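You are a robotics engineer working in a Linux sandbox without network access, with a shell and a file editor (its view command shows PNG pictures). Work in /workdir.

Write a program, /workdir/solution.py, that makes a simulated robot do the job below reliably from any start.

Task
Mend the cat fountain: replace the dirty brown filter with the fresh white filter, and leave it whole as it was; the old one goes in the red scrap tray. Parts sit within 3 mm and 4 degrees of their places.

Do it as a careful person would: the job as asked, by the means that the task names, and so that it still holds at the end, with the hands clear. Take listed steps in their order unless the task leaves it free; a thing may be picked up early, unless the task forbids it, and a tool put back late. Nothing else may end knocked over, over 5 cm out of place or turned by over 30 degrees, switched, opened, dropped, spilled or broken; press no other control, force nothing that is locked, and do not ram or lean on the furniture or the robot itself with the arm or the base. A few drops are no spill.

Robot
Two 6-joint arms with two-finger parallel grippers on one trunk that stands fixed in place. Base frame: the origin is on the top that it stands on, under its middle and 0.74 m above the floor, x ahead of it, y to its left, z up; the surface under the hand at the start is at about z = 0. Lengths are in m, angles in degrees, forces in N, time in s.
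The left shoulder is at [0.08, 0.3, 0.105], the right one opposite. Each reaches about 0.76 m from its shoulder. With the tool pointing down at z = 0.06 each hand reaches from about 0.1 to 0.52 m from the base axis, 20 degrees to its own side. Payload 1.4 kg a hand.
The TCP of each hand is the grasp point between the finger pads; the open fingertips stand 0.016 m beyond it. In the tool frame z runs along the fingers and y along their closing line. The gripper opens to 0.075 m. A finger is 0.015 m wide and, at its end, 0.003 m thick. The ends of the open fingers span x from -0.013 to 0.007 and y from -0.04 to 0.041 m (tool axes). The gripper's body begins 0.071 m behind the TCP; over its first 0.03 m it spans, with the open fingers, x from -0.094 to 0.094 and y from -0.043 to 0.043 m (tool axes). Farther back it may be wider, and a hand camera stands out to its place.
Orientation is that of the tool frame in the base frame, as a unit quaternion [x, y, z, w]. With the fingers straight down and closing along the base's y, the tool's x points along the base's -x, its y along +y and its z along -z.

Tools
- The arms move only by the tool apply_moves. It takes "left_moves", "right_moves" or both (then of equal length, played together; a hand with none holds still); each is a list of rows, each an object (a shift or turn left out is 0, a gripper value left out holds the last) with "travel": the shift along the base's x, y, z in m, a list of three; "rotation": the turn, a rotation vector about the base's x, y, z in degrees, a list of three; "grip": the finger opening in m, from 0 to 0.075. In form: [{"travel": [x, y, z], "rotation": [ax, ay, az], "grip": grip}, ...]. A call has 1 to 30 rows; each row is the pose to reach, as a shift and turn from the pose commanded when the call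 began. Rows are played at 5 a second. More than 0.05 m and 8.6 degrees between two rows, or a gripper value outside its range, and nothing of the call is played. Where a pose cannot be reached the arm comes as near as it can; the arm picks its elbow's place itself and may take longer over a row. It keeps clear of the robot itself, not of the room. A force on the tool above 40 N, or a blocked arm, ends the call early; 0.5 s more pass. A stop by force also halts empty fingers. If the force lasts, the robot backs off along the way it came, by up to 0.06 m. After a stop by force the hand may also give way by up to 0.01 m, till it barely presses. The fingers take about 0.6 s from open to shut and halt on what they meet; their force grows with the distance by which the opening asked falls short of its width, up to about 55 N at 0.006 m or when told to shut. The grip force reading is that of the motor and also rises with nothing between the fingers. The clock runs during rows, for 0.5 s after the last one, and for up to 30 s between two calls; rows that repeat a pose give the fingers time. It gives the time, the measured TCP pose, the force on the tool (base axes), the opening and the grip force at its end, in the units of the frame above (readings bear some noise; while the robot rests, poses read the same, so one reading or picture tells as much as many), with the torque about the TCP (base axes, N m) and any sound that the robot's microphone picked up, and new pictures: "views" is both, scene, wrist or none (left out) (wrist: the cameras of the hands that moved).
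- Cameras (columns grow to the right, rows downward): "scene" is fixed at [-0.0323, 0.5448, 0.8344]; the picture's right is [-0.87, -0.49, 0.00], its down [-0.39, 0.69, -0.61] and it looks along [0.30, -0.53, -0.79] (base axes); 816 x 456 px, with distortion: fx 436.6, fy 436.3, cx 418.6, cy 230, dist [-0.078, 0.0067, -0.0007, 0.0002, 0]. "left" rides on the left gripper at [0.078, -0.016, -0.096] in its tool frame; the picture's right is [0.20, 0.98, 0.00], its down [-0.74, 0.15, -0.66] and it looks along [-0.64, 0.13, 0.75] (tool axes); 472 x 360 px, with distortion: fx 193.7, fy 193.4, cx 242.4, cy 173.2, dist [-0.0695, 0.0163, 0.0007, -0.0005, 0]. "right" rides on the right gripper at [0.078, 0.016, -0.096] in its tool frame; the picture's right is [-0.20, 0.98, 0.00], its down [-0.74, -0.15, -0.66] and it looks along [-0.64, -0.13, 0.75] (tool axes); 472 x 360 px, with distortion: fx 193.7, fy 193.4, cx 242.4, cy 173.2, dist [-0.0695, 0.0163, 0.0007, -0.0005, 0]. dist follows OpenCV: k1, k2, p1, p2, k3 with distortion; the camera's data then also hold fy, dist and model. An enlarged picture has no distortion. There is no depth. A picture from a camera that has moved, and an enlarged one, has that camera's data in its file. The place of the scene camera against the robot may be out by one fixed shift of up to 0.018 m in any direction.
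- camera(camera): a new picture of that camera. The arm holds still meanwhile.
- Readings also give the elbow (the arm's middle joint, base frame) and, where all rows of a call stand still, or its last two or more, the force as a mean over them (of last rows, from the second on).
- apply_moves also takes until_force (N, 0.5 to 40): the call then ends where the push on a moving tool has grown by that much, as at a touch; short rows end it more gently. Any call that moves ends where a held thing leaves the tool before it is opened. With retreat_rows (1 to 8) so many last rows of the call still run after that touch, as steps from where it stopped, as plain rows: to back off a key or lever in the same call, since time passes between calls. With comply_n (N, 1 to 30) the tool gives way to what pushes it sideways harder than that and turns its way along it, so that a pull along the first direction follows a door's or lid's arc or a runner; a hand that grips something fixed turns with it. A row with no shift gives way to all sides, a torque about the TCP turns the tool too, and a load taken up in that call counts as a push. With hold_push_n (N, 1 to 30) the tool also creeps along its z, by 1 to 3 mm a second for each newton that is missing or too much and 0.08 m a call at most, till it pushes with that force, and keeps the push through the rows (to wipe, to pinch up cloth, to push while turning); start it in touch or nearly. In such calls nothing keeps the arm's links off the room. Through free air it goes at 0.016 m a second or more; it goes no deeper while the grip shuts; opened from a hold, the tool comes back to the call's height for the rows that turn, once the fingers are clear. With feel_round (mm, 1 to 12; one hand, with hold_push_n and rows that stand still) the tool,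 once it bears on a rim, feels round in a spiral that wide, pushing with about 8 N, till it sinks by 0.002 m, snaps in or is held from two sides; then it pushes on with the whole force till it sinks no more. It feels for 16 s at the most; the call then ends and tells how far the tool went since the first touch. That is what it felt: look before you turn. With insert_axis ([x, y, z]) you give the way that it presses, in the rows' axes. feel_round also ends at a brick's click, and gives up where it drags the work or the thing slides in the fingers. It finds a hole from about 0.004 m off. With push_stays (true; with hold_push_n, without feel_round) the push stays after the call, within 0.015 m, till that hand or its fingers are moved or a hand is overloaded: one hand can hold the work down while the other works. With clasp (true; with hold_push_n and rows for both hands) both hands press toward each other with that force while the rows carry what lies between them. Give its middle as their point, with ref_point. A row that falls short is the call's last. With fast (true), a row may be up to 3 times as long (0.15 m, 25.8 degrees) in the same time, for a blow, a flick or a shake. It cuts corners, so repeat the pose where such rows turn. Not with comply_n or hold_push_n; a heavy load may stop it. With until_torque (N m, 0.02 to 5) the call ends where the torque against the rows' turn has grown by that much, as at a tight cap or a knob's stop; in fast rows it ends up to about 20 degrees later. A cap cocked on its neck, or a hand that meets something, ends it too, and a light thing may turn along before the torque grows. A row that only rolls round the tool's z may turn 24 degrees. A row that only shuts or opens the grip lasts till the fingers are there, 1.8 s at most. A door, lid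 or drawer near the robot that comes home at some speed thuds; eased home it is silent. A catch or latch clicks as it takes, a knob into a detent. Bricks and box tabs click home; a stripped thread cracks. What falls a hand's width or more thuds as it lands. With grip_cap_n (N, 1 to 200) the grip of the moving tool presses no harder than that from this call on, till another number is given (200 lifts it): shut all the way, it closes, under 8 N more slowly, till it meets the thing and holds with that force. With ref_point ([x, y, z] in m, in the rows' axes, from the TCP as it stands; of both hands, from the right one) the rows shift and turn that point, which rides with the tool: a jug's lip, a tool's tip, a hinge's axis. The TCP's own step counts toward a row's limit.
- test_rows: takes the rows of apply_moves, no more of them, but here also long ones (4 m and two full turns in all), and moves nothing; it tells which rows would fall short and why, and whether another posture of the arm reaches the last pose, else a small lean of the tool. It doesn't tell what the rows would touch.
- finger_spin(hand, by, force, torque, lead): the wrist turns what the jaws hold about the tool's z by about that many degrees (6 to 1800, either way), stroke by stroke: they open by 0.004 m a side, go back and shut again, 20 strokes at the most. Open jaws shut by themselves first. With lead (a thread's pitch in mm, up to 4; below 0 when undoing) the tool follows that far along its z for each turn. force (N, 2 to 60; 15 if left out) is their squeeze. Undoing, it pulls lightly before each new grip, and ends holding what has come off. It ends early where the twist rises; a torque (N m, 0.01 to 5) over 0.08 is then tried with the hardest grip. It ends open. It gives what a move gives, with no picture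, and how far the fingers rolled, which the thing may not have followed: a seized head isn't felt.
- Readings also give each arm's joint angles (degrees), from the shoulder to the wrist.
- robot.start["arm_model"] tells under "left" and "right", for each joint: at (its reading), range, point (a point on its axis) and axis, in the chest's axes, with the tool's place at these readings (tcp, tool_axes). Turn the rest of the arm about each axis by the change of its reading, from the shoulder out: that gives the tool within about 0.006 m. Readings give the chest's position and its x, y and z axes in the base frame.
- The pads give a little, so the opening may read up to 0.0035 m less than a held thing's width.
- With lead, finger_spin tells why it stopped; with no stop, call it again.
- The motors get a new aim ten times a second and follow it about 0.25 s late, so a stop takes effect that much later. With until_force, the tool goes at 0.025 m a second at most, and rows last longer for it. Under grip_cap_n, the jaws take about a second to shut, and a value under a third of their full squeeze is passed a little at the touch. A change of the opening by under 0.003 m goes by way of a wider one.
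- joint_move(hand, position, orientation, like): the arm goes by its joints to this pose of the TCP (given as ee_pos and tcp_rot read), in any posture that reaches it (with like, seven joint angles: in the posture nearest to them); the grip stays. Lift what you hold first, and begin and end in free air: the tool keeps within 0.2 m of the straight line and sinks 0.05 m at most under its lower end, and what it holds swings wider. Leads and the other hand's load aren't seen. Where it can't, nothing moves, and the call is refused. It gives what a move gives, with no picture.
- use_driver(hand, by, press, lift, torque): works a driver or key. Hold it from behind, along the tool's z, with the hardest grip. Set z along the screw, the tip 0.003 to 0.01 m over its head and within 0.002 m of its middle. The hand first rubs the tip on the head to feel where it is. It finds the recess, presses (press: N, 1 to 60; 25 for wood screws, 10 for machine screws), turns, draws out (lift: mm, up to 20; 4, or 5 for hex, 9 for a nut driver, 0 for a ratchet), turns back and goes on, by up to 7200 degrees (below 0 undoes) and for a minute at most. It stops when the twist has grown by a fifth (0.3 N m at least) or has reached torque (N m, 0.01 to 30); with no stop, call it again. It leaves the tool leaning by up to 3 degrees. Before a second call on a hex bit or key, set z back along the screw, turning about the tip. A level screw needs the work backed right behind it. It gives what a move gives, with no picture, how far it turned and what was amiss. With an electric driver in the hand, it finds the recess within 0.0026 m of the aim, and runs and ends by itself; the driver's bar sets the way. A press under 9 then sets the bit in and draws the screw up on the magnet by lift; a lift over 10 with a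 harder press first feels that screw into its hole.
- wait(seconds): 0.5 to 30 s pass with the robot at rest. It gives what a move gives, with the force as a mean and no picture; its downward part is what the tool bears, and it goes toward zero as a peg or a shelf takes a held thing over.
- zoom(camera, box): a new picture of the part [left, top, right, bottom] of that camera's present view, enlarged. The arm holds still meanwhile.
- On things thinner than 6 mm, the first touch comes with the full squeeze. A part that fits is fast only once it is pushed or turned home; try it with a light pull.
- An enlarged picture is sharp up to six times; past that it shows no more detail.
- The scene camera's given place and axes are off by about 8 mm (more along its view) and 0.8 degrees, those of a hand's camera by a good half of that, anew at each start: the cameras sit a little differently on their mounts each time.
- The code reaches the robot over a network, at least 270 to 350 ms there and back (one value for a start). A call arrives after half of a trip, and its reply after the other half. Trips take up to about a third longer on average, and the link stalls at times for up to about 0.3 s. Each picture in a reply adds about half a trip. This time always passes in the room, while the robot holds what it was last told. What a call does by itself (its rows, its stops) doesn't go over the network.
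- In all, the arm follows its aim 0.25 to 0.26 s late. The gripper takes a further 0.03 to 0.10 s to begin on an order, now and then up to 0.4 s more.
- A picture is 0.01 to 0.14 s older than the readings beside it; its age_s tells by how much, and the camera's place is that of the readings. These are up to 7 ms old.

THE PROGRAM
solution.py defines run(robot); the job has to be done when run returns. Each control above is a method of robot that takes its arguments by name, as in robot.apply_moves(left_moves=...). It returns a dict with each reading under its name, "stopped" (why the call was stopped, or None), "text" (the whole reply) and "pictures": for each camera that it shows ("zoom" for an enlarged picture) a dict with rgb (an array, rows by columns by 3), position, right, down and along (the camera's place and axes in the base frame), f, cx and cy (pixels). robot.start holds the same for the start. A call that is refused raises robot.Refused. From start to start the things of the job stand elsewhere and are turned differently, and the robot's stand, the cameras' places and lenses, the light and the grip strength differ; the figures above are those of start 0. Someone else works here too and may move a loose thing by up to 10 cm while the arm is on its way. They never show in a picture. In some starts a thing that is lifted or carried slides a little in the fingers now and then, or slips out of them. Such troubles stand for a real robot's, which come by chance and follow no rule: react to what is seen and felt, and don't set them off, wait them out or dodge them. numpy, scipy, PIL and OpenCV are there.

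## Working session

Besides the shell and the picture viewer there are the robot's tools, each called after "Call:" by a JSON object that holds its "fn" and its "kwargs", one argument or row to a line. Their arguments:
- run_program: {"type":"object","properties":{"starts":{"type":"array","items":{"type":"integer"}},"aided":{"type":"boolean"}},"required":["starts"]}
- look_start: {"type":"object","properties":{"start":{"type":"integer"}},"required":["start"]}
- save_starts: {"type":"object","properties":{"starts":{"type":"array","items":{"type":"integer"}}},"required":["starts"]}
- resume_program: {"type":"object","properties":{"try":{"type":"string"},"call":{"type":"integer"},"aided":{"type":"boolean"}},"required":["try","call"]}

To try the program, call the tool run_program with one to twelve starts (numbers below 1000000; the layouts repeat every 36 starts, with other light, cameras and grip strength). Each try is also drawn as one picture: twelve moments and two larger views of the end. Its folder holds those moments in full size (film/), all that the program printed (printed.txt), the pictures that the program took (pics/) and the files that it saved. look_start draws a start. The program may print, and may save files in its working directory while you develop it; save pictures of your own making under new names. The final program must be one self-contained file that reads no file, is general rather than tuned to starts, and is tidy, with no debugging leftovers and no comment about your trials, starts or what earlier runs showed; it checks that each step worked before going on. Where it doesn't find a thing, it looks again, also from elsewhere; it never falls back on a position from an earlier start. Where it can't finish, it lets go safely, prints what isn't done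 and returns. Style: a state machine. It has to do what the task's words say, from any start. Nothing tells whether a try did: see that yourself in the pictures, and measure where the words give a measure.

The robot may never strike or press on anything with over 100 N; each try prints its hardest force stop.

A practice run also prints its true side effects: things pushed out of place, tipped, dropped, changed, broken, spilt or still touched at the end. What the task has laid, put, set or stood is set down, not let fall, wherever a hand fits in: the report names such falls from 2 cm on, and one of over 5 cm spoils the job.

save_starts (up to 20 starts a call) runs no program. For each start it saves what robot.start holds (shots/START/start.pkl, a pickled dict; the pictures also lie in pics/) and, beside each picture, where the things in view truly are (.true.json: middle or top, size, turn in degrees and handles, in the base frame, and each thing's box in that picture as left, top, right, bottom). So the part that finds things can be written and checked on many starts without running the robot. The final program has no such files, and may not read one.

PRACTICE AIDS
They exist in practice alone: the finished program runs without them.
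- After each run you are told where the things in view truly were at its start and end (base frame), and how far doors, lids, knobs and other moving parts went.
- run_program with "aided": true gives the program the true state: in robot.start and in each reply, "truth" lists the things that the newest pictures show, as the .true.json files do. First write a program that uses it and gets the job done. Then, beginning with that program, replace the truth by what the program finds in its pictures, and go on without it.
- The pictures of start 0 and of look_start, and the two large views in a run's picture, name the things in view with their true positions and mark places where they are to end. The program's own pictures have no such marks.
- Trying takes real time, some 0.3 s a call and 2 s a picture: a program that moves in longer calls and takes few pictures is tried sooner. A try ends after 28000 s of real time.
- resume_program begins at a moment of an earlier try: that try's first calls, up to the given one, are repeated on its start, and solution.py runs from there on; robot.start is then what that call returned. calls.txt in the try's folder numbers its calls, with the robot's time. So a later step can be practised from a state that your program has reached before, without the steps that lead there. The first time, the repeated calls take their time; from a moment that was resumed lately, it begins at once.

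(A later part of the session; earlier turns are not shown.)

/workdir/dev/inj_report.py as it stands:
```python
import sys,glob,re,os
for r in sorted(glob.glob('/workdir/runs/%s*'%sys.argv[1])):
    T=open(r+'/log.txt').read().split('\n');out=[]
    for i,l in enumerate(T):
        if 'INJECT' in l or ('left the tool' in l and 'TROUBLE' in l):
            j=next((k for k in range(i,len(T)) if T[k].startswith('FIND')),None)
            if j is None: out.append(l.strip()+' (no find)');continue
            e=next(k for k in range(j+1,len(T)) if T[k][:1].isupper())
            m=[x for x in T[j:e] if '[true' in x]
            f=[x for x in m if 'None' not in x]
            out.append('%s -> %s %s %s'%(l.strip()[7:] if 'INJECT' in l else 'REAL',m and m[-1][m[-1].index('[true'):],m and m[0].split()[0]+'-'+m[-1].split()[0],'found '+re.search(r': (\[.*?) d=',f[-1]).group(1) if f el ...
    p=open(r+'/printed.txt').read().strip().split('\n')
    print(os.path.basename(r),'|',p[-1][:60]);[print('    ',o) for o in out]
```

```bash
cd /workdir/dev && python3 inj_report.py 015 | cut -c1-190; grep -B3 -A2 "fell short" ../runs/015_start19/log.txt | cut -c1-250 | head; grep -B6 "left the tool" ../runs/015_start18/log.txt | cut -c1-150 | head -8;  grep -B8 "TROUBLE" ../runs/015_start0/log.txt | cut -c1-150 | head -10
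```

```text
015_start0 | Not done: dish aside; dirty filter into the tray; fresh filt
     INJECT dish d=0.059 (no find)
015_start10 | The fountain is whole, with the fresh filter in it; the dirt
     fresh filter d=0.131 -> [true [274, -169] z 0 tilt 0 yaw -22.0] #68-#71 found [ 270.9 -178.    -0.4] tilt 0.2 yaw 34.5
015_start12 | Not done: dirty filter into the tray; fresh filter onto the 
     daisy d=0.040 -> [true [199, 92] z 114 tilt 0 yaw -120.0] #30-#34 found [186.2  98.7 114.4] tilt 0.1 yaw 152.0
     dish d=0.020 -> [true [200, 91] z 80 tilt 0 yaw -119.0] #57-#61 found [186.9  97.3  82.6] tilt 0.3 yaw 143.8
     dirty filter d=0.035 -> [true [193, 108] z 33 tilt 77 yaw -148.0] #84-#99 NOT FOUND
015_start13 | Not done: dirty filter into the tray; fresh filter onto the 
     dish d=0.091 -> [true [325, 76] z 43 tilt 26 yaw -53.0] #44-#55 found [332.6  71.3  85.2] tilt 24.6 yaw 84.4
     dirty filter d=0.098 -> [true [280, 123] z -15 tilt 90 yaw 37.0] #75-#95 NOT FOUND
015_start14 | Not done: fresh filter onto the pipe; dish onto the pipe; da
     fresh filter d=0.095 -> [true [251, -108] z -15 tilt 70 yaw -163.0] #70-#102 NOT FOUND
015_start15 | The fountain is whole, with the fresh filter in it; the dirt
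     fresh filter d=0.107 -> [true [265, -209] z 0 tilt 0 yaw -122.0] #74-#77 found [ 264.9 -209.2    0. ] tilt 0.2 yaw -0.2
     dish d=0.084 -> [true [271, -188] z -25 tilt 34 yaw -134.0] #109-#120 found [ 275.7 -183.4   44.6] tilt 33.2 yaw -9.5
015_start16 | The fountain is whole, with the fresh filter in it; the dirt
     daisy d=0.027 -> [true [331, -52] z 114 tilt 0 yaw -56.0] #33-#44 found [335.6 -42.8 113.7] tilt 0.2 yaw -145.0
     dish d=0.063 -> [true [332, -51] z 80 tilt 0 yaw -61.0] #64-#68 found [335.9 -45.4  81.8] tilt 0.3 yaw -79.9
     dirty filter d=0.028 -> [true [331, -51] z 56 tilt 0 yaw -59.0] #90-#90 found [331.9 -38.9  51.8] tilt 0.6 yaw 62.5
     fresh filter d=0.132 -> [true [354, -243] z 0 tilt 0 yaw 167.0] #111-#113 found [ 364.2 -233.    -0.2] tilt 0.1 yaw -9.1
     dish d=0.125 -> [true [311, -203] z -19 tilt 33 yaw -27.0] #133-#136 found [ 321.  -186.    45.7] tilt 33.3 yaw 11.3
     daisy d=0.013 -> [true [311, -89] z 81 tilt 12 yaw -67.0] #157-#159 found [317.6 -76.1  90.7] tilt 12.1 yaw -155.5
015_start18 | Not done: dish aside; dirty filter into the tray; fresh filt
     TROUBLE Trouble('the left arm was stopped (stopped in row 1 (left hand): the held thing left the tool; the commanded pose is now the measured one)') (no find)
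015_start19 | Not done: fresh filter onto the pipe; dish onto the pipe; da
     INJECT fresh filter d=0.058 (no find)
015_start2 | Not done: dirty filter into the tray; fresh filter onto the 
     dirty filter d=0.103 -> [true [179, 97] z -15 tilt 72 yaw -107.0] #59-#71 NOT FOUND
015_start20 | Not done: fresh filter onto the pipe; dish onto the pipe; da
     INJECT fresh filter d=0.036 (no find)
015_start9 | Not done: dirty filter into the tray; fresh filter onto the 
     dirty filter d=0.108 -> [true [255, 56] z -22 tilt 59 yaw -23.0] #58-#70 NOT FOUND
   !! apply_moves None | right hand out of reach, approached as far as the arm can: row 2 (row 2: the arm would meet the robot's body; short by 0.005 m and 2.0 degrees) | None
   lower r=0.19: False off [0.4 0.4 5. ] lags [5.0]
   !! apply_moves None | right hand out of reach, approached as far as the arm can: row 1 (row 1: the arm would meet the robot's body; short by 0.005 m and 2.0 degrees) | None
  TROUBLE Trouble('the right arm was stopped (it fell short)')
FIND ('fresh filter', 'onto the pipe')  call 246 t=378
   grip 0.0505 -> 0.0499
LIFT ('dish', 'aside')  call 110 t=194
   #41 l dish: [302.9  11.  139.2] tilt 0.5 yaw 1.0 d=[0.4 0.3 0.1]  [true [298, 11] z 139 tilt 0 yaw -99.0]
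CARRY ('dish', 'aside')  call 112 t=197
   #42 l dish: [243.4 553.5 137.6] tilt 0.8 yaw 105.6 d=[-0.7 -0.3 -0.4]  [true [244, 551] z 133 tilt 2 yaw 6.0]
SET_DOWN ('dish', 'aside')  call 115 t=206
   #43 l dish: [242.8 557.3   0.6] tilt 2.0 yaw 107.9 d=[ -3.7  -2.5 -52.6]  [true [246, 553] z 0 tilt 0 yaw 8.0]
   !! apply_moves stopped in row 1 (left hand): the held thing left the tool; the commanded pose is now the measured one | stopped in row 1 (left hand
  TROUBLE Trouble('the left arm was stopped (stopped in row 1 (left hand): the held thing left the tool; the commanded pose is now the measured one)')
GRASP ('dish', 'aside')  call 92 t=158
   lower r=0.34: False off [1.2 0.2 0.5] lags [-1.4, -0.3, 0.5]
   #38 r dish: [293.4 -51.1  81.2] tilt 0.2 yaw -0.5 d=[ 0.3 -0.7  0. ]  [true [285, -52] z 80 tilt 0 yaw -140.0]
   lower r=0.34: False off [-0.6 -0.5 -1.8] lags [-0.7, -2.0, -1.8]
   #39 r dish: [294.1 -51.8  80.8] tilt 0.1 yaw -0.8 d=[ 0.6 -0.7 -0.4]  [true [285, -52] z 80 tilt 0 yaw -140.0]
   #40 r dish: [293.6 -51.4  80.6] tilt 0.2 yaw -0.7 d=[-0.5  0.4 -0.2]  [true [285, -52] z 80 tilt 0 yaw -140.0]
   grip 0.0000 -> 0.0390
LIFT ('dish', 'aside')  call 110 t=182
  TROUBLE Trouble('the dish slipped out of the fingers')
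--
```

```bash
cd /workdir/dev; ls; wc -l src/*; cat mk.sh; cat inj.sh; ls /workdir/runs | tail -30
```

```text
a.jpg
arm0.py
b.jpg
c.jpg
cal.pkl
cal.py
cal2.py
cal3.py
col.py
e1.py
e10.py
e2.py
e3.py
e4.py
e5.py
e6.py
e7.py
e8.py
e9.py
ed.py
geo.py
geo2.py
geo3.py
inj.sh
inj_report.py
kin.py
lib.py
list.txt
logger.py
m0.jpg
m1.jpg
m2.jpg
mk.sh
mont.py
old
p.py
prof.py
sheet.py
show.py
src
src_013
t1.py
t10.py
t11.py
t12.py
t13.py
t14.py
t15.py
t16.py
t17.py
t18.py
t19.py
t2.py
t20.py
t3.py
t4.py
t5.py
t6.py
t7.py
t8.py
t9.py
tips.py
vis0.py
  148 src/10_geom.py
  102 src/20_view.py
  104 src/25_parts.py
  209 src/30_fit.py
  213 src/40_arm.py
   66 src/50_calib.py
   87 src/60_plan.py
  504 src/70_job.py
 1433 total
#!/bin/bash
cd /workdir; if [ "$1" = final ]; then cat dev/src/*.py > solution.py; else cat dev/src/*.py dev/logger.py > solution.py; fi
python3 -m py_compile solution.py && wc -l solution.py; python3 -m pyflakes solution.py 2>/dev/null
#!/bin/bash
# dev build with slip injection: inj.sh SEED STEPS_EXPR [extra]
cd /workdir; dev/mk.sh >/dev/null
python3 - "$1" "$2" "$3" <<'P'
import sys
s=open('/workdir/solution.py').read()
s=s.replace('#INJ',"INJECT = dict(seed=%s, steps=lambda rng: %s, range=dict(dai=(0.01,0.13),dis=(0.01,0.17),dir=(0.01,0.14),fre=(0.01,0.14)))\n%s"%tuple(sys.argv[1:4]))
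open('/workdir/solution.py','w').write(s)
P
python3 -m py_compile solution.py
013_start44
013_start49
013_start56
013_start61
013_start64
013_start65
013_start69
013_start71
014_start12
014_start25
014_start28
014_start31
014_start32
014_start41
014_start42
014_start5
014_start56
014_start71
015_start0
015_start10
015_start12
015_start13
015_start14
015_start15
015_start16
015_start18
015_start19
015_start2
015_start20
015_start9
```

```bash
cd /workdir/dev; cat src/10_geom.py src/20_view.py src/25_parts.py
```

```text
"""Mends the cat fountain.

The daisy and the dish are lifted off the basin's pipe and laid aside, the dirty filter goes into the scrap tray,
and the fresh filter, the dish and the daisy are threaded back on. Things are found by colour and measured by
fitting their outlines to the pictures of the hands' cameras; `Job` is the state machine that does the work.
"""
from collections import Counter
from contextlib import suppress
from dataclasses import dataclass, replace
from enum import Enum
from functools import lru_cache
from itertools import product

import cv2
import numpy as np
from scipy import ndimage
from scipy.optimize import least_squares
from scipy.spatial.transform import Rotation

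UP = np.array([0.0, 0.0, 1.0])
SIDES = ("left", "right")


# ---------------------------------------------------------------- geometry

def rot(vector):
    """Rotation matrix of a rotation vector in radians."""
    return cv2.Rodrigues(np.asarray(vector, float))[0]


def rot_z(degrees):
    return rot([0.0, 0.0, np.radians(degrees)])


def rot_vector(matrix):
    return Rotation.from_matrix(matrix).as_rotvec()


def unit(vector):
    return vector / np.linalg.norm(vector, axis=-1, keepdims=True)


def norm(vector):
    return float(np.linalg.norm(vector))


def at_height(point, z):
    return np.array([point[0], point[1], z])


def wrap(angle, period=360.0):
    return (angle + period / 2) % period - period / 2


def heading(degrees):
    return rot_z(degrees)[:, 0]


def ring(radius, z, angles):
    return np.stack([radius * np.cos(angles), radius * np.sin(angles), z + 0 * angles], -1)


class Pose:
    """A place p and a rotation R."""

    def __init__(self, p, R=None):
        self.p = np.array(p, float)
        self.R = np.eye(3) if R is None else np.array(R, float)

    def __matmul__(self, other):
        return Pose(self.p + self.R @ other.p, self.R @ other.R)

    def inverse(self):
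        return Pose(-self.R.T @ self.p, self.R.T)

    def apply(self, points):
        return np.asarray(points) @ self.R.T + self.p

    def shifted(self, by):
        return Pose(self.p + by, self.R)

    def turned(self, degrees):
        """Turned about its own z axis."""
        return Pose(self.p, self.R @ rot_z(degrees))

    def level(self, z):
        return Pose(at_height(self.p, z), rot_z(self.yaw))

    def angle_to(self, other):
        return float(np.degrees(norm(rot_vector(other.R @ self.R.T))))

    def toward(self, other, share):
        turn = rot(share * rot_vector(other.R @ self.R.T))
        return Pose(self.p + share * (other.p - self.p), turn @ self.R)

    @property
    def tilt(self):
        return float(np.degrees(np.arccos(np.clip(self.R[2, 2], -1, 1))))

    @property
    def yaw(self):
        return float(np.degrees(np.arctan2(self.R[1, 0] - self.R[0, 1], self.R[0, 0] + self.R[1, 1])))


class Chain:
    """The kinematics of one arm, in the degrees of its six joints."""

    JOINTS = [0, 1, 3, 4, 5, 6]

    def __init__(self, model, chest):
        self.zero = np.array(model["at"])[self.JOINTS]
        self.limits = np.array(model["range"])[self.JOINTS]
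        self.points = np.array(model["point"])[self.JOINTS] + chest
        self.axes = unit(np.array(model["axis"])[self.JOINTS])
        axes = Rotation.from_matrix(np.array(model["tool_axes"]).T).as_matrix()
        self.tool = Pose(np.array(model["tcp"]) + chest, axes)

    def frames(self, q):
        """The tool's pose, and a point and the axis of each joint."""
        R, t, points, axes = np.eye(3), np.zeros(3), [], []
        for point, axis, angle in zip(self.points, self.axes, np.radians(q - self.zero)):
            points.append(R @ point + t)
            axes.append(R @ axis)
            turn = rot(axis * angle)
            t, R = t + R @ (point - turn @ point), R @ turn
        return Pose(t, R) @ self.tool, np.array(points), np.array(axes)

    def forward(self, q):
        return self.frames(q)[0]

    def jacobian(self, q):
        """Shift and turn of the tool for a radian of each joint."""
        tool, points, axes = self.frames(q)
        return tool, np.cross(axes, tool.p - points).T, axes.T

    def inverse(self, pose, q):
        """The joints nearest to q that give the pose, and whether they do."""
        q = np.array(q, float)
        for _ in range(40):
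            tool, shift, turn = self.jacobian(q)
            miss = np.r_[pose.p - tool.p, 0.2 * rot_vector(pose.R @ tool.R.T)]
            if norm(miss) < 2e-5:
                return q, True
            J = np.vstack([shift, 0.2 * turn])
            step = np.degrees(np.linalg.solve(J.T @ J + 1e-5 * np.eye(6), J.T @ miss))
            q += step * min(1.0, 20.0 / np.abs(step).max())
        return q, False



# ---------------------------------------------------------------- pictures

class View:
    """A picture with the pose and the lens of its camera."""

    def __init__(self, picture):
        self.rgb = np.asarray(picture["rgb"]).astype(np.float32)
        axes = np.array([picture["right"], picture["down"], picture["along"]]).T
        self.pose = Pose(picture["position"], Rotation.from_matrix(axes).as_matrix())
        self.f = picture["f"]
        self.K = np.array([[self.f, 0, picture["cx"]], [0, picture.get("fy", self.f), picture["cy"]], [0, 0, 1.0]])
        self.dist = np.array(picture.get("dist", np.zeros(5)), float)
        self.size = np.array(self.rgb.shape[1::-1])
        self.channels, self.masks = contrasts(self.rgb), colours(self.rgb)

    def project(self, points):
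        """Pixels of points; those far outside the field of view land far outside the picture."""
        c = (points - self.pose.p) @ self.pose.R
        x, y = (c[..., i] / np.maximum(c[..., 2], 1e-4) for i in (0, 1))
        r2 = np.minimum(x * x + y * y, 4.0)
        k1, k2, p1, p2, k3 = self.dist
        gain = 1 + r2 * (k1 + r2 * (k2 + r2 * k3))
        xs, ys = np.clip(x, -2, 2), np.clip(y, -2, 2)
        u = x * gain + 2 * p1 * xs * ys + p2 * (r2 + 2 * xs * xs)
        v = y * gain + 2 * p2 * xs * ys + p1 * (r2 + 2 * ys * ys)
        return np.stack([self.K[0, 0] * u + self.K[0, 2], self.K[1, 1] * v + self.K[1, 2]], -1)

    def rays(self, pixels):
        flat = cv2.undistortPoints(np.array(pixels, float).reshape(-1, 1, 2), self.K, self.dist).reshape(-1, 2)
        return np.c_[flat, np.ones(len(flat))] @ self.pose.R.T

    def on_plane(self, pixels, plane):
        """Where the pixels' rays meet the xy plane of a pose, in that pose's axes."""
        eye, rays = plane.inverse().apply(self.pose.p), self.rays(pixels) @ plane.R
        return eye - rays * (eye[2] / rays[:, 2:])

    def inside(self, pixels, margin=1.0):
        return ((pixels >= margin) & (pixels <= self.size - 1 - margin)).all(-1)

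    def scale(self, point):
        """Pixels to a metre at the point."""
        return self.f / max((point - self.pose.p) @ self.pose.R[:, 2], 0.02)

    def shows(self, points, covers=(), beside=0.0):
        """Which points are in the picture and behind no cover, with no gripper at their pixels (or so far beside)."""
        pixels = self.project(points)
        shown = self.inside(pixels, 4) & (sample(self.masks["gripper"], pixels + beside) < 0.5)
        for cover in covers:
            shown &= ~cover.hides(points, self.pose.p)
        return shown


@dataclass
class Cover:
    """A cylinder round a pose's z axis that hides what lies behind it."""
    pose: Pose
    radius: float
    low: float
    high: float

    def hides(self, points, eye):
        points, eye = self.pose.inverse().apply(points), self.pose.inverse().apply(eye)
        rays = eye - points
        ends = np.sort((np.array([self.low, self.high]) - points[..., 2:]) / (rays[..., 2:] + 1e-9))
        first, last = np.maximum(ends[..., 0], 0.0), np.minimum(ends[..., 1], 1.0)
        points, rays = points[..., :2], rays[..., :2]
        nearest = np.clip(-(points * rays).sum(-1) / ((rays ** 2).sum(-1) + 1e-12), first, last)
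        return (last > first) & (np.linalg.norm(points + nearest[..., None] * rays, axis=-1) < self.radius)


def contrasts(rgb):
    """For each colour, a picture in which things of that colour are bright."""
    r, g, b = cv2.split(rgb)
    return {"white": np.minimum(r, b), "blue": b - r, "yellow": np.minimum(r, g) - b, "brown": 1.5 * (g - b),
            "red": r - g, "light": g}


def colours(rgb):
    """For each colour, where the picture shows it. The dirty filter is a little greener than the wood."""
    hue, saturation, value = cv2.split(cv2.cvtColor(cv2.blur(rgb, (3, 3)) / 255, cv2.COLOR_RGB2HSV))
    warm = (hue > 20) & (hue < 52) & (saturation > 0.28) & (saturation < 0.78) & (value > 0.22)
    greener = hue > (np.percentile(hue[warm], 35) + 4 if warm.any() else 0)
    black = ((rgb.max(2) < 62) & (np.ptp(rgb, axis=2) < 16)).astype(np.uint8)
    black = cv2.morphologyEx(black, cv2.MORPH_OPEN, np.ones((3, 3), np.uint8))
    masks = {"warm": warm,
             "wood": warm & ~greener,
             "brown": warm & greener,
             "white": (saturation < 0.24) & (value > 0.36),
             "yellow": (hue > 37) & (hue < 62) & (saturation > 0.68) & (value > 0.25),
             "green": (hue > 90) & (hue < 150) & (saturation > 0.2) & (value > 0.25),
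             "blue": (hue > 180) & (hue < 213) & (saturation > 0.28) & (value > 0.27),
             "red": (np.abs(wrap(hue)) < 16) & (saturation > 0.5) & (value > 0.18),
             "gripper": cv2.dilate(black, np.ones((7, 7), np.uint8))}
    return {name: mask.astype(np.float32) for name, mask in masks.items()}


def sample(image, pixels):
    """The image's values at a list or a grid of pixels."""
    x, y = (np.atleast_2d(np.clip(pixels[..., i], -9999, 9999)).astype(np.float32) for i in (0, 1))
    return cv2.remap(image, x, y, cv2.INTER_LINEAR, borderMode=cv2.BORDER_REPLICATE).reshape(pixels.shape[:-1])


# ---------------------------------------------------------------- the things and their shapes

class Edge:
    """An edge round a thing's axis, given as (radius, height); the colour's contrast falls outward if sign > 0.

    A wall has a foot and a top: it shows its foot where it faces the camera, else its top, and at the heights
    of `sides` its two flanks. `shape` scales the radius by the angle.
    """

    def __init__(self, colour, sign, foot, top=None, count=72, sides=None, shape=np.ones_like, far_only=False):
        self.colour, self.sign, self.foot, self.top = colour, sign, foot, top or foot
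        self.sides, self.shape, self.far_only = sides, shape, far_only
        self.angles = (np.arange(count) + 0.5) * 2 * np.pi / count

    def points(self, eye):
        """Points, tangents and outward directions in the thing's axes, seen from the eye."""
        (r0, z0), (r1, z1) = self.foot, self.top
        a, flare = self.angles, (r1 - r0) / max(z1 - z0, 1e-6)
        line = ring(self.shape(a), 0.0, a)
        tangents = unit(ring(self.shape(a + 0.01), 0.0, a + 0.01) - ring(self.shape(a - 0.01), 0.0, a - 0.01))
        outward = np.cross(tangents, UP)
        facing = ((eye - line * r0 - z0 * UP) * (outward - flare * UP)).sum(1) > 0
        points = np.where(facing[:, None], line * r0 + z0 * UP, line * r1 + z1 * UP)
        if self.far_only:
            points, tangents, outward = points[~facing], tangents[~facing], outward[~facing]
        reach = (r0 + flare * (eye[2] - z0)) / max(norm(eye[:2]), 1e-6)
        if self.sides is not None and abs(reach) < 0.95:
            heights = np.tile(self.sides, 2)
            a = np.arctan2(eye[1], eye[0]) + np.repeat([-1, 1], len(self.sides)) * np.arccos(reach)
            points = np.vstack([points, ring(r0 + flare * (heights - z0), heights, a)])
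            tangents = np.vstack([tangents, ring(flare, 1.0, a)])
            outward = np.vstack([outward, ring(1.0, 0.0, a)])
        return points, tangents, outward


@dataclass(frozen=True, eq=False)
class Thing:
    """A thing's shape in its own axes, z up from its foot."""
    name: str
    colour: str
    radius: float
    body: tuple                 # between these heights it has about that radius
    height: float
    edges: tuple = ()
    patch: tuple = None         # radius and two heights of what has that colour, if it isn't the body
    hub: tuple = (0.0, 0.0)     # radius and lower end of what stands up in its middle
    period: float = 360.0       # it looks the same after this turn
    seat: float = 0.0           # height of its foot in the whole fountain
    bore: float = 0.0           # height of its bore's mouth
    grip: float = 0.0           # height at which it is held; 0 for what isn't handled
    width: float = 0.0          # the opening that holds it

    def bounds(self, pose, margin):
        around = np.radians(np.arange(0, 360, 15))
        return pose.apply(np.vstack([ring(self.radius + margin, z, around) for z in (0.0, self.body[1])]
                                    + [(self.height + margin) * UP]))

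    def in_shade(self):
        """As it looks when its wall lies in shade, so that its top edge is its outline."""
        wall, *others = self.edges
        return replace(self, edges=(Edge(wall.colour, wall.sign, wall.top), *others))

    def covers(self, pose):
        return [Cover(pose, self.radius + 0.004, self.body[0] - 0.003, self.body[1] + 0.003),
                Cover(pose, self.hub[0] + 0.003, 0.0, self.height + 0.003)]


def petals(angles):
    return 1 - 0.169 * np.abs(wrap(angles, np.pi / 4) / (np.pi / 8)) ** 3.2


def tray_sides(angles):
    return (np.abs(np.cos(angles)) ** 10 + np.abs(np.sin(angles) * 19 / 17) ** 10) ** -0.1


FILTER_SHAPE = dict(radius=0.063, body=(0.0, 0.012), height=0.026, hub=(0.017, 0.01), period=60.0, seat=0.056,
                    grip=0.0215, width=0.0305)

BASIN = Thing("basin", "white", 0.09, (0.006, 0.083), 0.125, hub=(0.0075, 0.056), edges=(
    Edge("white", 1, (0.08545, 0.0058), (0.08967, 0.0833), sides=np.linspace(0.01, 0.07, 9)),
    Edge("white", -1, (0.0824, 0.083)),
    Edge("white", 1, (0.00705, 0.09), (0.00705, 0.1233), 12, np.linspace(0.095, 0.12, 5), far_only=True)))
DIRTY_FILTER = Thing("dirty filter", "brown", **FILTER_SHAPE, edges=(
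    Edge("brown", 1, (0.0628, 0.0005), (0.0628, 0.012)),
    Edge("light", -1, (0.0596, 0.012))))
FRESH_FILTER = Thing("fresh filter", "white", **FILTER_SHAPE, edges=(
    Edge("white", 1, (0.0628, 0.0005), (0.0628, 0.012)),
    Edge("light", -1, (0.0603, 0.012), far_only=True),
    Edge("light", -1, (0.0075, 0.0256), count=12)))
DISH = Thing("dish", "blue", 0.091, (0.004, 0.014), 0.029, hub=(0.019, 0.009), period=20.0, seat=0.08, bore=0.005,
             grip=0.0185, width=0.0386)
DAISY = Thing("daisy", "yellow", 0.036, (0.015, 0.018), 0.036, patch=(0.0146, 0.024, 0.032), hub=(0.0155, 0.017),
              period=45.0, seat=0.112, grip=0.026, width=0.0275, edges=(
    Edge("white", 1, (0.037, 0.0152), (0.037, 0.0172), 96, shape=petals),
    Edge("yellow", 1, (0.0146, 0.0173), (0.0146, 0.0317), 32, np.linspace(0.02, 0.028, 4)),
    Edge("light", -1, (0.0037, 0.036), count=12)))
TRAY = Thing("tray", "red", 0.092, (0.004, 0.022), 0.025, period=180.0, edges=(
    Edge("red", 1, (0.093, 0.002), (0.095, 0.024), 192, shape=tray_sides),))

FILTERS = (DIRTY_FILTER, FRESH_FILTER)
DISH_HOLES = (0.0548, 0.009)    # radius and height of the ring of holes
TRAY_FLOOR = 0.004
```

```bash
cd /workdir/dev; cat src/30_fit.py src/40_arm.py
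```

```text
# ---------------------------------------------------------------- measuring a thing in a picture

def match_edges(view, thing, pose, reach, covers):
    """For each visible point of the thing's edges: the point, its normal in the picture, the nearest strong
    edge pixel within reach (m) along that normal, and whether there is one."""
    eye, scale = pose.inverse().apply(view.pose.p), view.scale(pose.p)
    count = int(np.ceil(max(reach * scale, 2.0) * 2))
    steps = np.arange(-count - 4, count + 5) / 2
    hub = Cover(pose, *thing.hub, thing.height)
    found = [(np.zeros((0, 3)), np.zeros((0, 2)), np.zeros((0, 2)), np.zeros(0, bool))]
    for edge in thing.edges:
        model, tangents, outward = edge.points(eye)
        if len(model) == 0:
            continue
        pixels = view.project(pose.apply(model))
        along = unit(view.project(pose.apply(model + 1e-4 * tangents)) - pixels + 1e-9)
        normals = along[:, ::-1] * [1, -1]
        out = view.project(pose.apply(model + 1e-4 * outward)) - pixels
        normals *= np.where((normals * out).sum(1) < 0, -1, 1)[:, None]
        on_hub = edge.foot[0] < hub.radius
        if on_hub and edge.sign < 0:
            keep = view.inside(pixels, 4)
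        else:
            keep = view.shows(pose.apply(model), covers if on_hub else [hub, *covers], -5 * edge.sign * normals)
        if not keep.any():
            continue
        model, pixels, along, normals = model[keep], pixels[keep], along[keep], normals[keep]
        grid = pixels[:, None] + steps[:, None] * normals[:, None]
        profile = sum(sample(view.channels[edge.colour], grid + k * along[:, None]) for k in (-1, 0, 1)) / 3
        fall = -2 * edge.sign * ndimage.gaussian_filter1d(profile, 1.5, axis=1, order=1)[:, 3:-3]
        peaks = (fall[:, 1:-1] >= fall[:, :-2]) & (fall[:, 1:-1] > fall[:, 2:])
        merit = peaks * np.sqrt(np.maximum(fall[:, 1:-1], 0)) * np.exp(-(steps[4:-4] / steps[-5]) ** 2 / 2)
        best, rows = merit.argmax(1), np.arange(len(model))
        left, peak, right = (fall[rows, best + k] for k in range(3))
        offset = steps[4:-4][best] + 0.25 * (left - right) / np.minimum(left - 2 * peak + right, -1e-6)
        good = (merit.max(1) > 0) & (peak > 2.5)
        found.append((model, normals, pixels + np.where(good, offset, 0)[:, None] * normals, good))
    return tuple(np.concatenate(column) for column in zip(*found))


def nudged(pose, x):
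    return Pose(pose.p + x[:3], rot(x[3:]) @ pose.R)


def adjust(misses, pose, prior, spread, tolerance, noise):
    """A robust Gauss-Newton fit of a pose. misses(pose) are in metres; spread is the prior's, in m and radians."""
    for _ in range(3):
        base = misses(pose)
        J = np.stack([(misses(nudged(pose, 1e-5 * axis)) - base) / 1e-5 for axis in np.eye(6)], 1)
        weights = np.clip(1 - (base / tolerance) ** 2, 0, None) ** 2 / noise ** 2
        drift = np.r_[pose.p - prior.p, rot_vector(pose.R @ prior.R.T)]
        H = J.T @ (J * weights[:, None]) + np.diag(spread ** -2.0)
        pose = nudged(pose, -np.linalg.solve(H, J.T @ (weights * base) + drift / spread ** 2))
    return pose


def fit_outline(view, thing, guess, spread, covers, reach):
    """The pose whose edges fit the picture best, and the share of its visible edge points that it explains."""
    pose, share = guess, 0.0
    while reach > 0.0009:
        model, normals, pixels, good = match_edges(view, thing, pose, reach, covers)
        if good.sum() < 15:
            return guess, 0.0
        scale = view.scale(pose.p)

        def misses(trial):
            return ((view.project(trial.apply(model[good])) - pixels[good]) * normals[good]).sum(1) / scale

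        pose = adjust(misses, pose, guess, spread, max(0.9 * reach, 1.5 / scale), max(0.0008, reach / 2))
        near = 0.0015 if thing is TRAY else 0.0005
        share = (np.abs(misses(pose)) < max(near, 0.8 / scale)).sum() / max(len(good), 40)
        reach *= 0.68
    return pose, share


def dark_dots(view):
    """The middles of the small dark spots that blue surrounds."""
    blue = view.rgb[..., 2]
    around = cv2.morphologyEx(blue, cv2.MORPH_CLOSE, np.ones((33, 33), np.uint8))
    count, labels, boxes, _ = cv2.connectedComponentsWithStats((blue < 0.6 * around).astype(np.uint8))
    dots = []
    for label, (x, y, w, h, _) in enumerate(boxes[1:], 1):
        if max(w, h) > 32 or min(x, y) < 2 or x + w + 2 > view.size[0] or y + h + 2 > view.size[1]:
            continue
        window = np.s_[y - 2:y + h + 2, x - 2:x + w + 2]
        rest = labels[window] != label
        ground = np.median(blue[window][rest])
        if np.percentile(view.channels["blue"][window][rest], 15) > 18 and blue[window][~rest].min() < 0.6 * ground:
            depth = np.clip(0.9 * ground - blue[window], 1e-6, None)
            dots.append(np.array(ndimage.center_of_mass(depth))[::-1] + [x - 2, y - 2])
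    return np.array(dots).reshape(-1, 2)


def likely_rings(view, dots, guess):
    """Poses of the dish to start a fit from: the guess, then those near it whose ring passes by the most dots."""
    yield guess
    radius, z = DISH_HOLES
    middles, rings = np.array(list(product(*[np.arange(-0.09, 0.091, 0.003)] * 2, [0.0]))), []
    for rise in np.arange(-0.06, 0.061, 0.012):
        flat = view.on_plane(dots, guess @ Pose((z + rise) * UP))
        votes = np.exp(-((np.linalg.norm(flat - middles[:, None], axis=-1) - radius) / 0.004) ** 2).sum(1)
        rings.append((votes.max() - 15 * abs(rise), guess @ Pose(middles[votes.argmax()] + rise * UP)))
    yield from (pose for _, pose in sorted(rings, key=lambda each: -each[0])[:5])


def fit_holes(view, dots, guess):
    """The dish's pose from its ring of holes, or None."""
    radius, z = DISH_HOLES
    pose, spread, step = guess, np.array([0.05, 0.05, 0.05, 0.3, 0.3, 0.5]), np.radians(DISH.period)
    for reach in (0.012, 0.006, 0.003, 0.001):
        flat = view.on_plane(dots, pose @ Pose(z * UP))
        on_ring = np.abs(np.hypot(*flat[:, :2].T) - radius) < reach
        if on_ring.sum() < 6:
            return None
        angles, pixels = np.arctan2(flat[on_ring, 1], flat[on_ring, 0]), dots[on_ring]
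        phase = np.angle(np.exp(2j * np.pi * angles / step).sum()) * step / (2 * np.pi)
        model = ring(radius, z, np.round((angles - phase) / step) * step)
        scale = view.scale(pose.p)

        def misses(trial):
            return (view.project(trial.apply(model)) - pixels).ravel() / scale

        pose = adjust(misses, pose.turned(np.degrees(phase)), guess, spread, 2 * reach, 0.0002)
    close = np.linalg.norm(misses(pose).reshape(-1, 2), axis=1) < max(0.0003, 0.5 / scale)
    if close.sum() < max(6, 0.8 * len(close)):
        return None
    return pose.turned(wrap(guess.yaw - pose.yaw) - wrap(guess.yaw - pose.yaw, DISH.period))


def ribs_aligned(view, pose, covers):
    """A filter's pose, turned by the least that lays its x axis along a rib."""
    angles = np.radians(np.arange(360.0))
    points = pose.apply(np.stack([ring(r, 0.0115, angles) for r in np.linspace(0.032, 0.054, 12)]))
    light = sample(view.channels["light"], view.project(points))
    shown = view.shows(points, [*covers, Cover(pose, 0.019, 0.0, 0.028)])
    change = (ndimage.gaussian_filter1d(light, 0.7, axis=1, order=1, mode="wrap") * shown).sum(0)
    lines = np.sqrt(np.abs(change) / np.maximum(shown.sum(0), 6))
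    folded = ndimage.gaussian_filter1d(lines.reshape(6, 60).sum(0), 2.5, mode="wrap")
    return pose.turned(wrap(folded.argmax(), 60))


def measure(view, thing, guess, rough=False, covers=()):
    """The thing's pose as the picture shows it, or None. A rough guess may be centimetres off and turned any way."""
    if thing is DISH:
        dots = dark_dots(view)
        starts = likely_rings(view, dots, guess) if len(dots) >= 6 else ()
        return next(filter(None, (fit_holes(view, dots, start) for start in starts)), None)
    reach = min(0.02, thing.radius / 3.5) if rough else 0.007
    shift, rise, lean = {BASIN: (0.03, 0.002, 0.007), TRAY: (0.03, 0.007, 0.025)}.get(
        thing, (0.04, 0.03, 0.2) if rough else (0.01, 0.005, 0.04))
    spread = np.array([shift, shift, rise, lean, lean, 0.3 if thing in (DAISY, TRAY) else 1e-4])
    turns = {DAISY: (0, 15, -15), TRAY: range(0, 180, 20)}.get(thing, (0,)) if rough else (0,)
    depths = (0.0, -0.007, 0.007) if thing is FRESH_FILTER else (0.0,)
    starts = [guess.turned(turn).shifted(depth * unit(guess.p - view.pose.p)) for turn, depth in product(turns, depths)]
    looks = [thing, thing.in_shade()] if thing in FILTERS else [thing]
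    fits = [fit_outline(view, look, start, spread, covers, reach) for look, start in product(looks, starts)]
    # Three sides of the tray also fit a tray that lies crosswise, but at a wrong height.
    pose, share = max(fits, key=lambda fit: fit[1] - 10 * (thing is TRAY) * abs(fit[0].p[2] - guess.p[2]))
    if share < 0.6:
        return None
    return ribs_aligned(view, pose, covers) if thing in FILTERS else pose


# ---------------------------------------------------------------- searching the table

CELL = 0.004
TABLE = np.stack(np.meshgrid(np.arange(-0.1, 0.72, CELL), np.arange(-0.8, 0.8, CELL), [0.0], indexing="ij"), -1)[:, :, 0]


def from_above(view, image, z, covers=()):
    """An image of the view laid out on the table's grid at a height; 0 where the view doesn't show it."""
    points = TABLE + z * UP
    return sample(image, view.project(points)) * view.shows(points, covers)


def ring_mean(image, inner, outer):
    steps = np.arange(-np.ceil(outer / CELL), np.ceil(outer / CELL) + 1) * CELL
    distance = np.hypot(*np.meshgrid(steps, steps))
    kernel = ((distance >= inner) & (distance <= outer)).astype(np.float32)
    return cv2.filter2D(image.astype(np.float32), -1, kernel / kernel.sum(), borderType=cv2.BORDER_CONSTANT)


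def search(view, thing, z, covers=()):
    """Places where a patch of the thing's colour and size stands at a height, with a score for each."""
    radius, *heights = thing.patch or (thing.radius, *thing.body)
    signs = view.masks[thing.colour] - view.masks["wood"]
    patch = np.minimum(*(from_above(view, signs, z + height, covers) for height in heights))
    score = ring_mean(patch, 0.0, 0.95 * radius) - 1.5 * ring_mean(patch > 0, 1.1 * radius, 1.1 * radius + 0.02)
    places = []
    while len(places) < 3 and score.max() > 0.2:
        best = np.unravel_index(score.argmax(), score.shape)
        places.append((float(score[best]), at_height(TABLE[best], z)))
        score[np.linalg.norm(TABLE - TABLE[best], axis=-1) < 1.2 * thing.radius] = 0
    return places


def free_room(views):
    """For each cell of the table's grid, how far bare wood reaches round it. Joints tell the floor from wood."""
    seen = blocked = np.zeros(TABLE.shape[:2], bool)
    for view in views:
        light = cv2.GaussianBlur(view.channels["light"], (0, 0), 0.7)
        joints = cv2.morphologyEx(light, cv2.MORPH_BLACKHAT, np.ones((7, 7), np.uint8)) > 0.2 * light
        other = cv2.dilate((joints | (view.masks["warm"] == 0)).astype(np.float32), np.ones((2, 2), np.uint8))
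        clear = 1 - cv2.dilate(view.masks["gripper"], np.ones((9, 9), np.uint8))
        seen = seen | (from_above(view, clear, 0.0) > 0.5)
        blocked = blocked | (from_above(view, other * clear, 0.0) > 0.3)
    return cv2.distanceTransform(np.pad(seen & ~blocked, 1).astype(np.uint8), cv2.DIST_L2, 5)[1:-1, 1:-1] * CELL


# ---------------------------------------------------------------- arms

OPEN = 0.075
TIP_CORNER = np.array([0.0035, 0.0, 0.016])     # in the tool's axes, between the fingertips' corners that the camera sees
FINGERS = np.array([[0.0, y, z] for y in (-0.05, 0.05) for z in (-0.005, 0.035)])
PINCH = np.array([0.0, 0.0, 0.010])             # the point between the fingers by which parts are held
HOUSING = np.array([[a * x, b * y, -0.071] for x, y in ((0.094, 0.043), (0.043, 0.094)) for a in (-1, 1) for b in (-1, 1)])
DEAD_BAND = np.array([0.34, 0.85, 0.52, 0.62, 0.68, 0.58])   # degrees that friction holds each joint back
TRAVEL_HEIGHT = 0.19                            # the empty hand passes over the whole fountain at this height
LOOKOUTS = (0, -55, 55)                         # directions in which a hand looks over the table; > 0 is its own side


class Trouble(Exception):
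    """Something didn't go as it should."""


class Arm:
    """One arm with its camera. Its poses are true ones: the readings corrected by the calibration."""

    def __init__(self, robot, side):
        self.robot, self.side = robot, side
        start = robot.start
        self.chain = Chain(start["arm_model"][side], np.array(start["chest position"]))
        self.base = at_height(self.chain.points[0], 0.0)
        self.errors = np.zeros(12)          # joint offsets (degrees), camera shift (mm) and turn (degrees)
        self.q = self.chain.zero
        self.take(start)
        self.command, self.q_command = self.reading, self.q
        self.heard = ""
        self.sag = np.zeros(6)              # the middle of each joint's dead band
        self.lens = View(start["pictures"][side])
        self.mount = self.reading.inverse() @ self.lens.pose

    def take(self, reply):
        """Takes the readings of a reply."""
        side = self.side
        self.reading = Pose(reply[side + "_ee_pos"], Rotation.from_quat(reply[side + "_tcp_rot"]).as_matrix())
        self.q = self.chain.inverse(self.reading, self.q)[0]
        self.opening = reply[side + "_gripper_width"]

    @property
    def pose(self):
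        return self.chain.forward(self.q + self.errors[:6])

    def camera_pose(self, q, errors):
        mount = Pose(self.mount.p + 1e-3 * errors[6:9], rot(np.radians(errors[9:])) @ self.mount.R)
        return self.chain.forward(q + errors[:6]) @ mount

    def azimuth(self, point):
        return float(np.degrees(np.arctan2(point[1] - self.base[1], point[0] - self.base[0])))

    def radius(self, point):
        return norm(point[:2] - self.base[:2])

    def within(self, point, near, far):
        """The nearest point whose distance from the arm's base lies between the two."""
        return at_height(self.base + np.clip(self.radius(point), near, far) * heading(self.azimuth(point)), point[2])

    def stance(self, point, lean, spin=0.0):
        """The tool at a point, its fingers leaning away from the arm's base, then turned about the vertical."""
        return Pose(point, rot_z(self.azimuth(point) + spin) @ rot([0, -np.radians(lean), 0]) @ np.diag([-1, 1, -1]))

    def easy_stance(self, point, least=15.0, spin=0.0):
        """The stance with the smallest lean that the arm reaches, or None."""
        stances = (self.stance(point, lean, spin) for lean in np.arange(least, least + 30, 2))
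        return next((stance for stance in stances if self.joints(stance)[1]), None)

    def lookout(self, direction):
        return self.easy_stance(self.base + 0.18 * heading(direction * np.sign(self.base[1])) + 0.21 * UP)

    def joints(self, pose, near=None):
        """The readings that give a true pose, and whether they are well within reach."""
        if near is None:
            near = np.array([self.azimuth(pose.p) * self.chain.axes[0, 2], 0, 100, 60, 90, 0])
        q, found = self.chain.inverse(pose, near + self.errors[:6])
        q = q - self.errors[:6]
        low, high = self.chain.limits.T
        return q, found and bool((q > low + 4).all() and (q < high - 4).all() and q[2] > 28)

    def balls(self, q):
        """Middles and radii of balls that enclose the arm from the elbow on."""
        tool, joints, _ = self.chain.frames(q)
        hand = tool.apply([[0, 0.05, -0.08], [0, -0.05, -0.08], self.mount.p, [0, 0, 0]])
        return np.vstack([joints[2:], joints[2:4].mean(0), hand]), np.array([0.07] * 5 + [0.05] * 3 + [0.04])

    def clearance(self, pose, other, postures):
        """The least gap between this arm at a pose and the other arm in any of its postures."""
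        middles, radii = self.balls(self.joints(pose)[0])
        return min((np.linalg.norm(middles[:, None] - others, axis=-1) - radii[:, None] - other_radii).min()
                   for others, other_radii in map(other.balls, postures))

    def row(self, pose):
        return {"travel": (pose.p - self.command.p).tolist(),
                "rotation": np.degrees(rot_vector(pose.R @ self.command.R.T)).tolist()}

    def permits(self, poses, other=None, postures=()):
        """Whether the robot's own check lets the arm go through these poses, and the other through its postures."""
        moves = {}
        for arm, path in ((self, [self.joints(pose)[0] for pose in poses]), (other, postures)):
            if path:
                stages = np.linspace([arm.q, *path[:-1]], path, 6, axis=1)[:, 1:].reshape(-1, 6)
                moves[arm.side + "_moves"] = [arm.row(arm.chain.forward(q)) for q in stages]
        return "every row is in reach" in self.robot.test_rows(**moves)["text"]

    def send(self, commands, grip=None):
        """Plays a list of joint commands."""
        stages = []
        for last, q in zip([self.q_command, *commands], commands):
            a, b = self.chain.forward(last), self.chain.forward(q)
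            count = int(max(norm(b.p - a.p) / 0.043, a.angle_to(b) / 7.5)) + 1
            stages += list(np.linspace(last, q, count + 1)[1:])
        for first in range(0, len(stages), 30):
            batch = stages[first:first + 30]
            rows = [self.row(self.chain.forward(q)) for q in batch]
            if grip is not None:
                rows[0]["grip"] = float(np.clip(grip, 0.0, OPEN))
            reply = self.robot.apply_moves(**{self.side + "_moves": rows})
            self.take(reply)
            self.heard += str(reply.get("heard", ""))
            self.command, self.q_command = self.chain.forward(batch[-1]), batch[-1]
            if reply["stopped"] or norm(self.reading.p - self.command.p) > 0.05:
                self.command, self.q_command, self.sag = self.reading, self.q, np.zeros(6)
                raise Trouble(f"the {self.side} arm was stopped ({reply['stopped'] or 'it fell short'})")

    def play(self, path, grip=None, free=True):
        """Runs through a list of joint readings, each joint's command leading by its dead band.
        A move in free air also shows where the middle of each dead band lies."""
        lead = np.clip((self.q_command - self.q - self.sag) / DEAD_BAND, -1, 1)
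        commands, before = [], self.q
        for last, q in zip([before, *path], path):
            lead = np.clip(lead + (q - last) / 0.06, -1, 1)
            commands.append(np.clip(q + self.sag + lead * DEAD_BAND, *self.chain.limits.T))
        self.send(commands + commands[-1:], grip)
        if free:
            lag = self.q_command - self.q
            followed = (np.abs(self.q - before) > 0.25) & (np.abs(lead) == 1)
            self.sag = self.sag + 0.35 * followed * (lag - lead * DEAD_BAND - self.sag)
            self.sag = np.clip(self.sag, lag - 1.15 * DEAD_BAND, lag + 1.15 * DEAD_BAND)

    def move(self, *poses, step=0.03, grip=None, free=True):
        """Moves in straight lines through true poses."""
        path = [self.q]
        for last, pose in zip([self.pose, *poses], poses):
            count = int(max(norm(pose.p - last.p) / step, last.angle_to(pose) / 4.5)) + 1
            for i in range(count):
                path.append(self.joints(last.toward(pose, (i + 1) / count), path[-1])[0])
        if norm(self.chain.forward(path[-1] + self.errors[:6]).p - poses[-1].p) > 0.002:
            raise Trouble(f"the {self.side} arm doesn't reach so far")
        self.play(path[1:], grip, free)

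    def raised(self, pose, height):
        """The pose at that height at least, drawn in toward the base if the arm is too short for it."""
        point = at_height(pose.p, max(pose.p[2], height))
        poses = [Pose(self.within(point, 0.0, self.radius(point) - pull), pose.R) for pull in np.arange(0, 0.1, 0.01)]
        return next((each for each in poses if self.joints(each)[1]), poses[0])

    def travel(self, goal, height=TRAVEL_HEIGHT, grip=None):
        """Goes up to a height, over to the goal without cutting close by the arm's base, and down."""
        here = self.pose
        if norm(goal.p - here.p) < 0.008 and here.angle_to(goal) < 2 and grip is None:
            return
        start, end = self.raised(here, height), self.raised(goal, height)
        near = min(0.21, self.radius(start.p), self.radius(end.p))
        way = [start.toward(end, share) for share in np.linspace(0, 1, int(norm(end.p - start.p) / 0.056) + 2)]
        self.move(*[Pose(self.within(pose.p, near, np.inf), pose.R) for pose in way], goal, grip=grip)

    def go_home(self):
        self.travel(self.lookout(0))

    def settle(self, pose, within=0.001):
        for _ in range(4):
            if norm(self.pose.p - pose.p) < within:
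                break
            self.move(pose, step=0.01)

    def lower(self, goal, stage=0.012):
        """Sinks to a pose in short stages, and no farther once something bears the tool, which then stalls and lags
        more than friction explains. The soft joints keep the push to a few newtons. Returns whether it met something."""
        start = self.pose
        count = int(norm(goal.p - start.p) / stage) + 1
        for i in range(count):
            aim, before = start.toward(goal, (i + 1) / count), self.pose.p[2]
            self.move(aim, step=0.004, free=False)
            stalled = before - self.pose.p[2] < 0.5 * (start.p[2] - goal.p[2]) / count
            if stalled and self.pose.p[2] - aim.p[2] > max(0.007, 0.075 * self.radius(aim.p) ** 2):
                return True
        return False

    def relax(self):
        """Takes the push off what the tool bears on."""
        self.play([self.q], free=False)

    def grip(self, opening):
        self.send([self.q_command] * 5, opening)

    def look(self, points=None):
        """A new picture of the hand's camera, enlarged to the points if there are any."""
        self.lens.pose = self.camera_pose(self.q, self.errors)
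        if points is None:
            picture = self.robot.camera(camera=self.side)["pictures"][self.side]
        else:
            pixels = np.clip(self.lens.project(points), 0, self.lens.size - 1)
            middle, span = (pixels.max(0) + pixels.min(0)) / 2, np.ptp(pixels, axis=0) + 10
            half = np.clip((span / self.lens.size).max(), 1 / 6, 1) * self.lens.size / 2
            middle = np.clip(middle, half, self.lens.size - half)
            box = [int(round(value)) for value in np.r_[middle - half, middle + half]]
            picture = self.robot.zoom(camera=self.side, box=box)["pictures"]["zoom"]
        view = View(picture)
        self.q = self.chain.inverse(view.pose @ self.mount.inverse(), self.q)[0]
        view.pose = self.camera_pose(self.q, self.errors)
        return view
```

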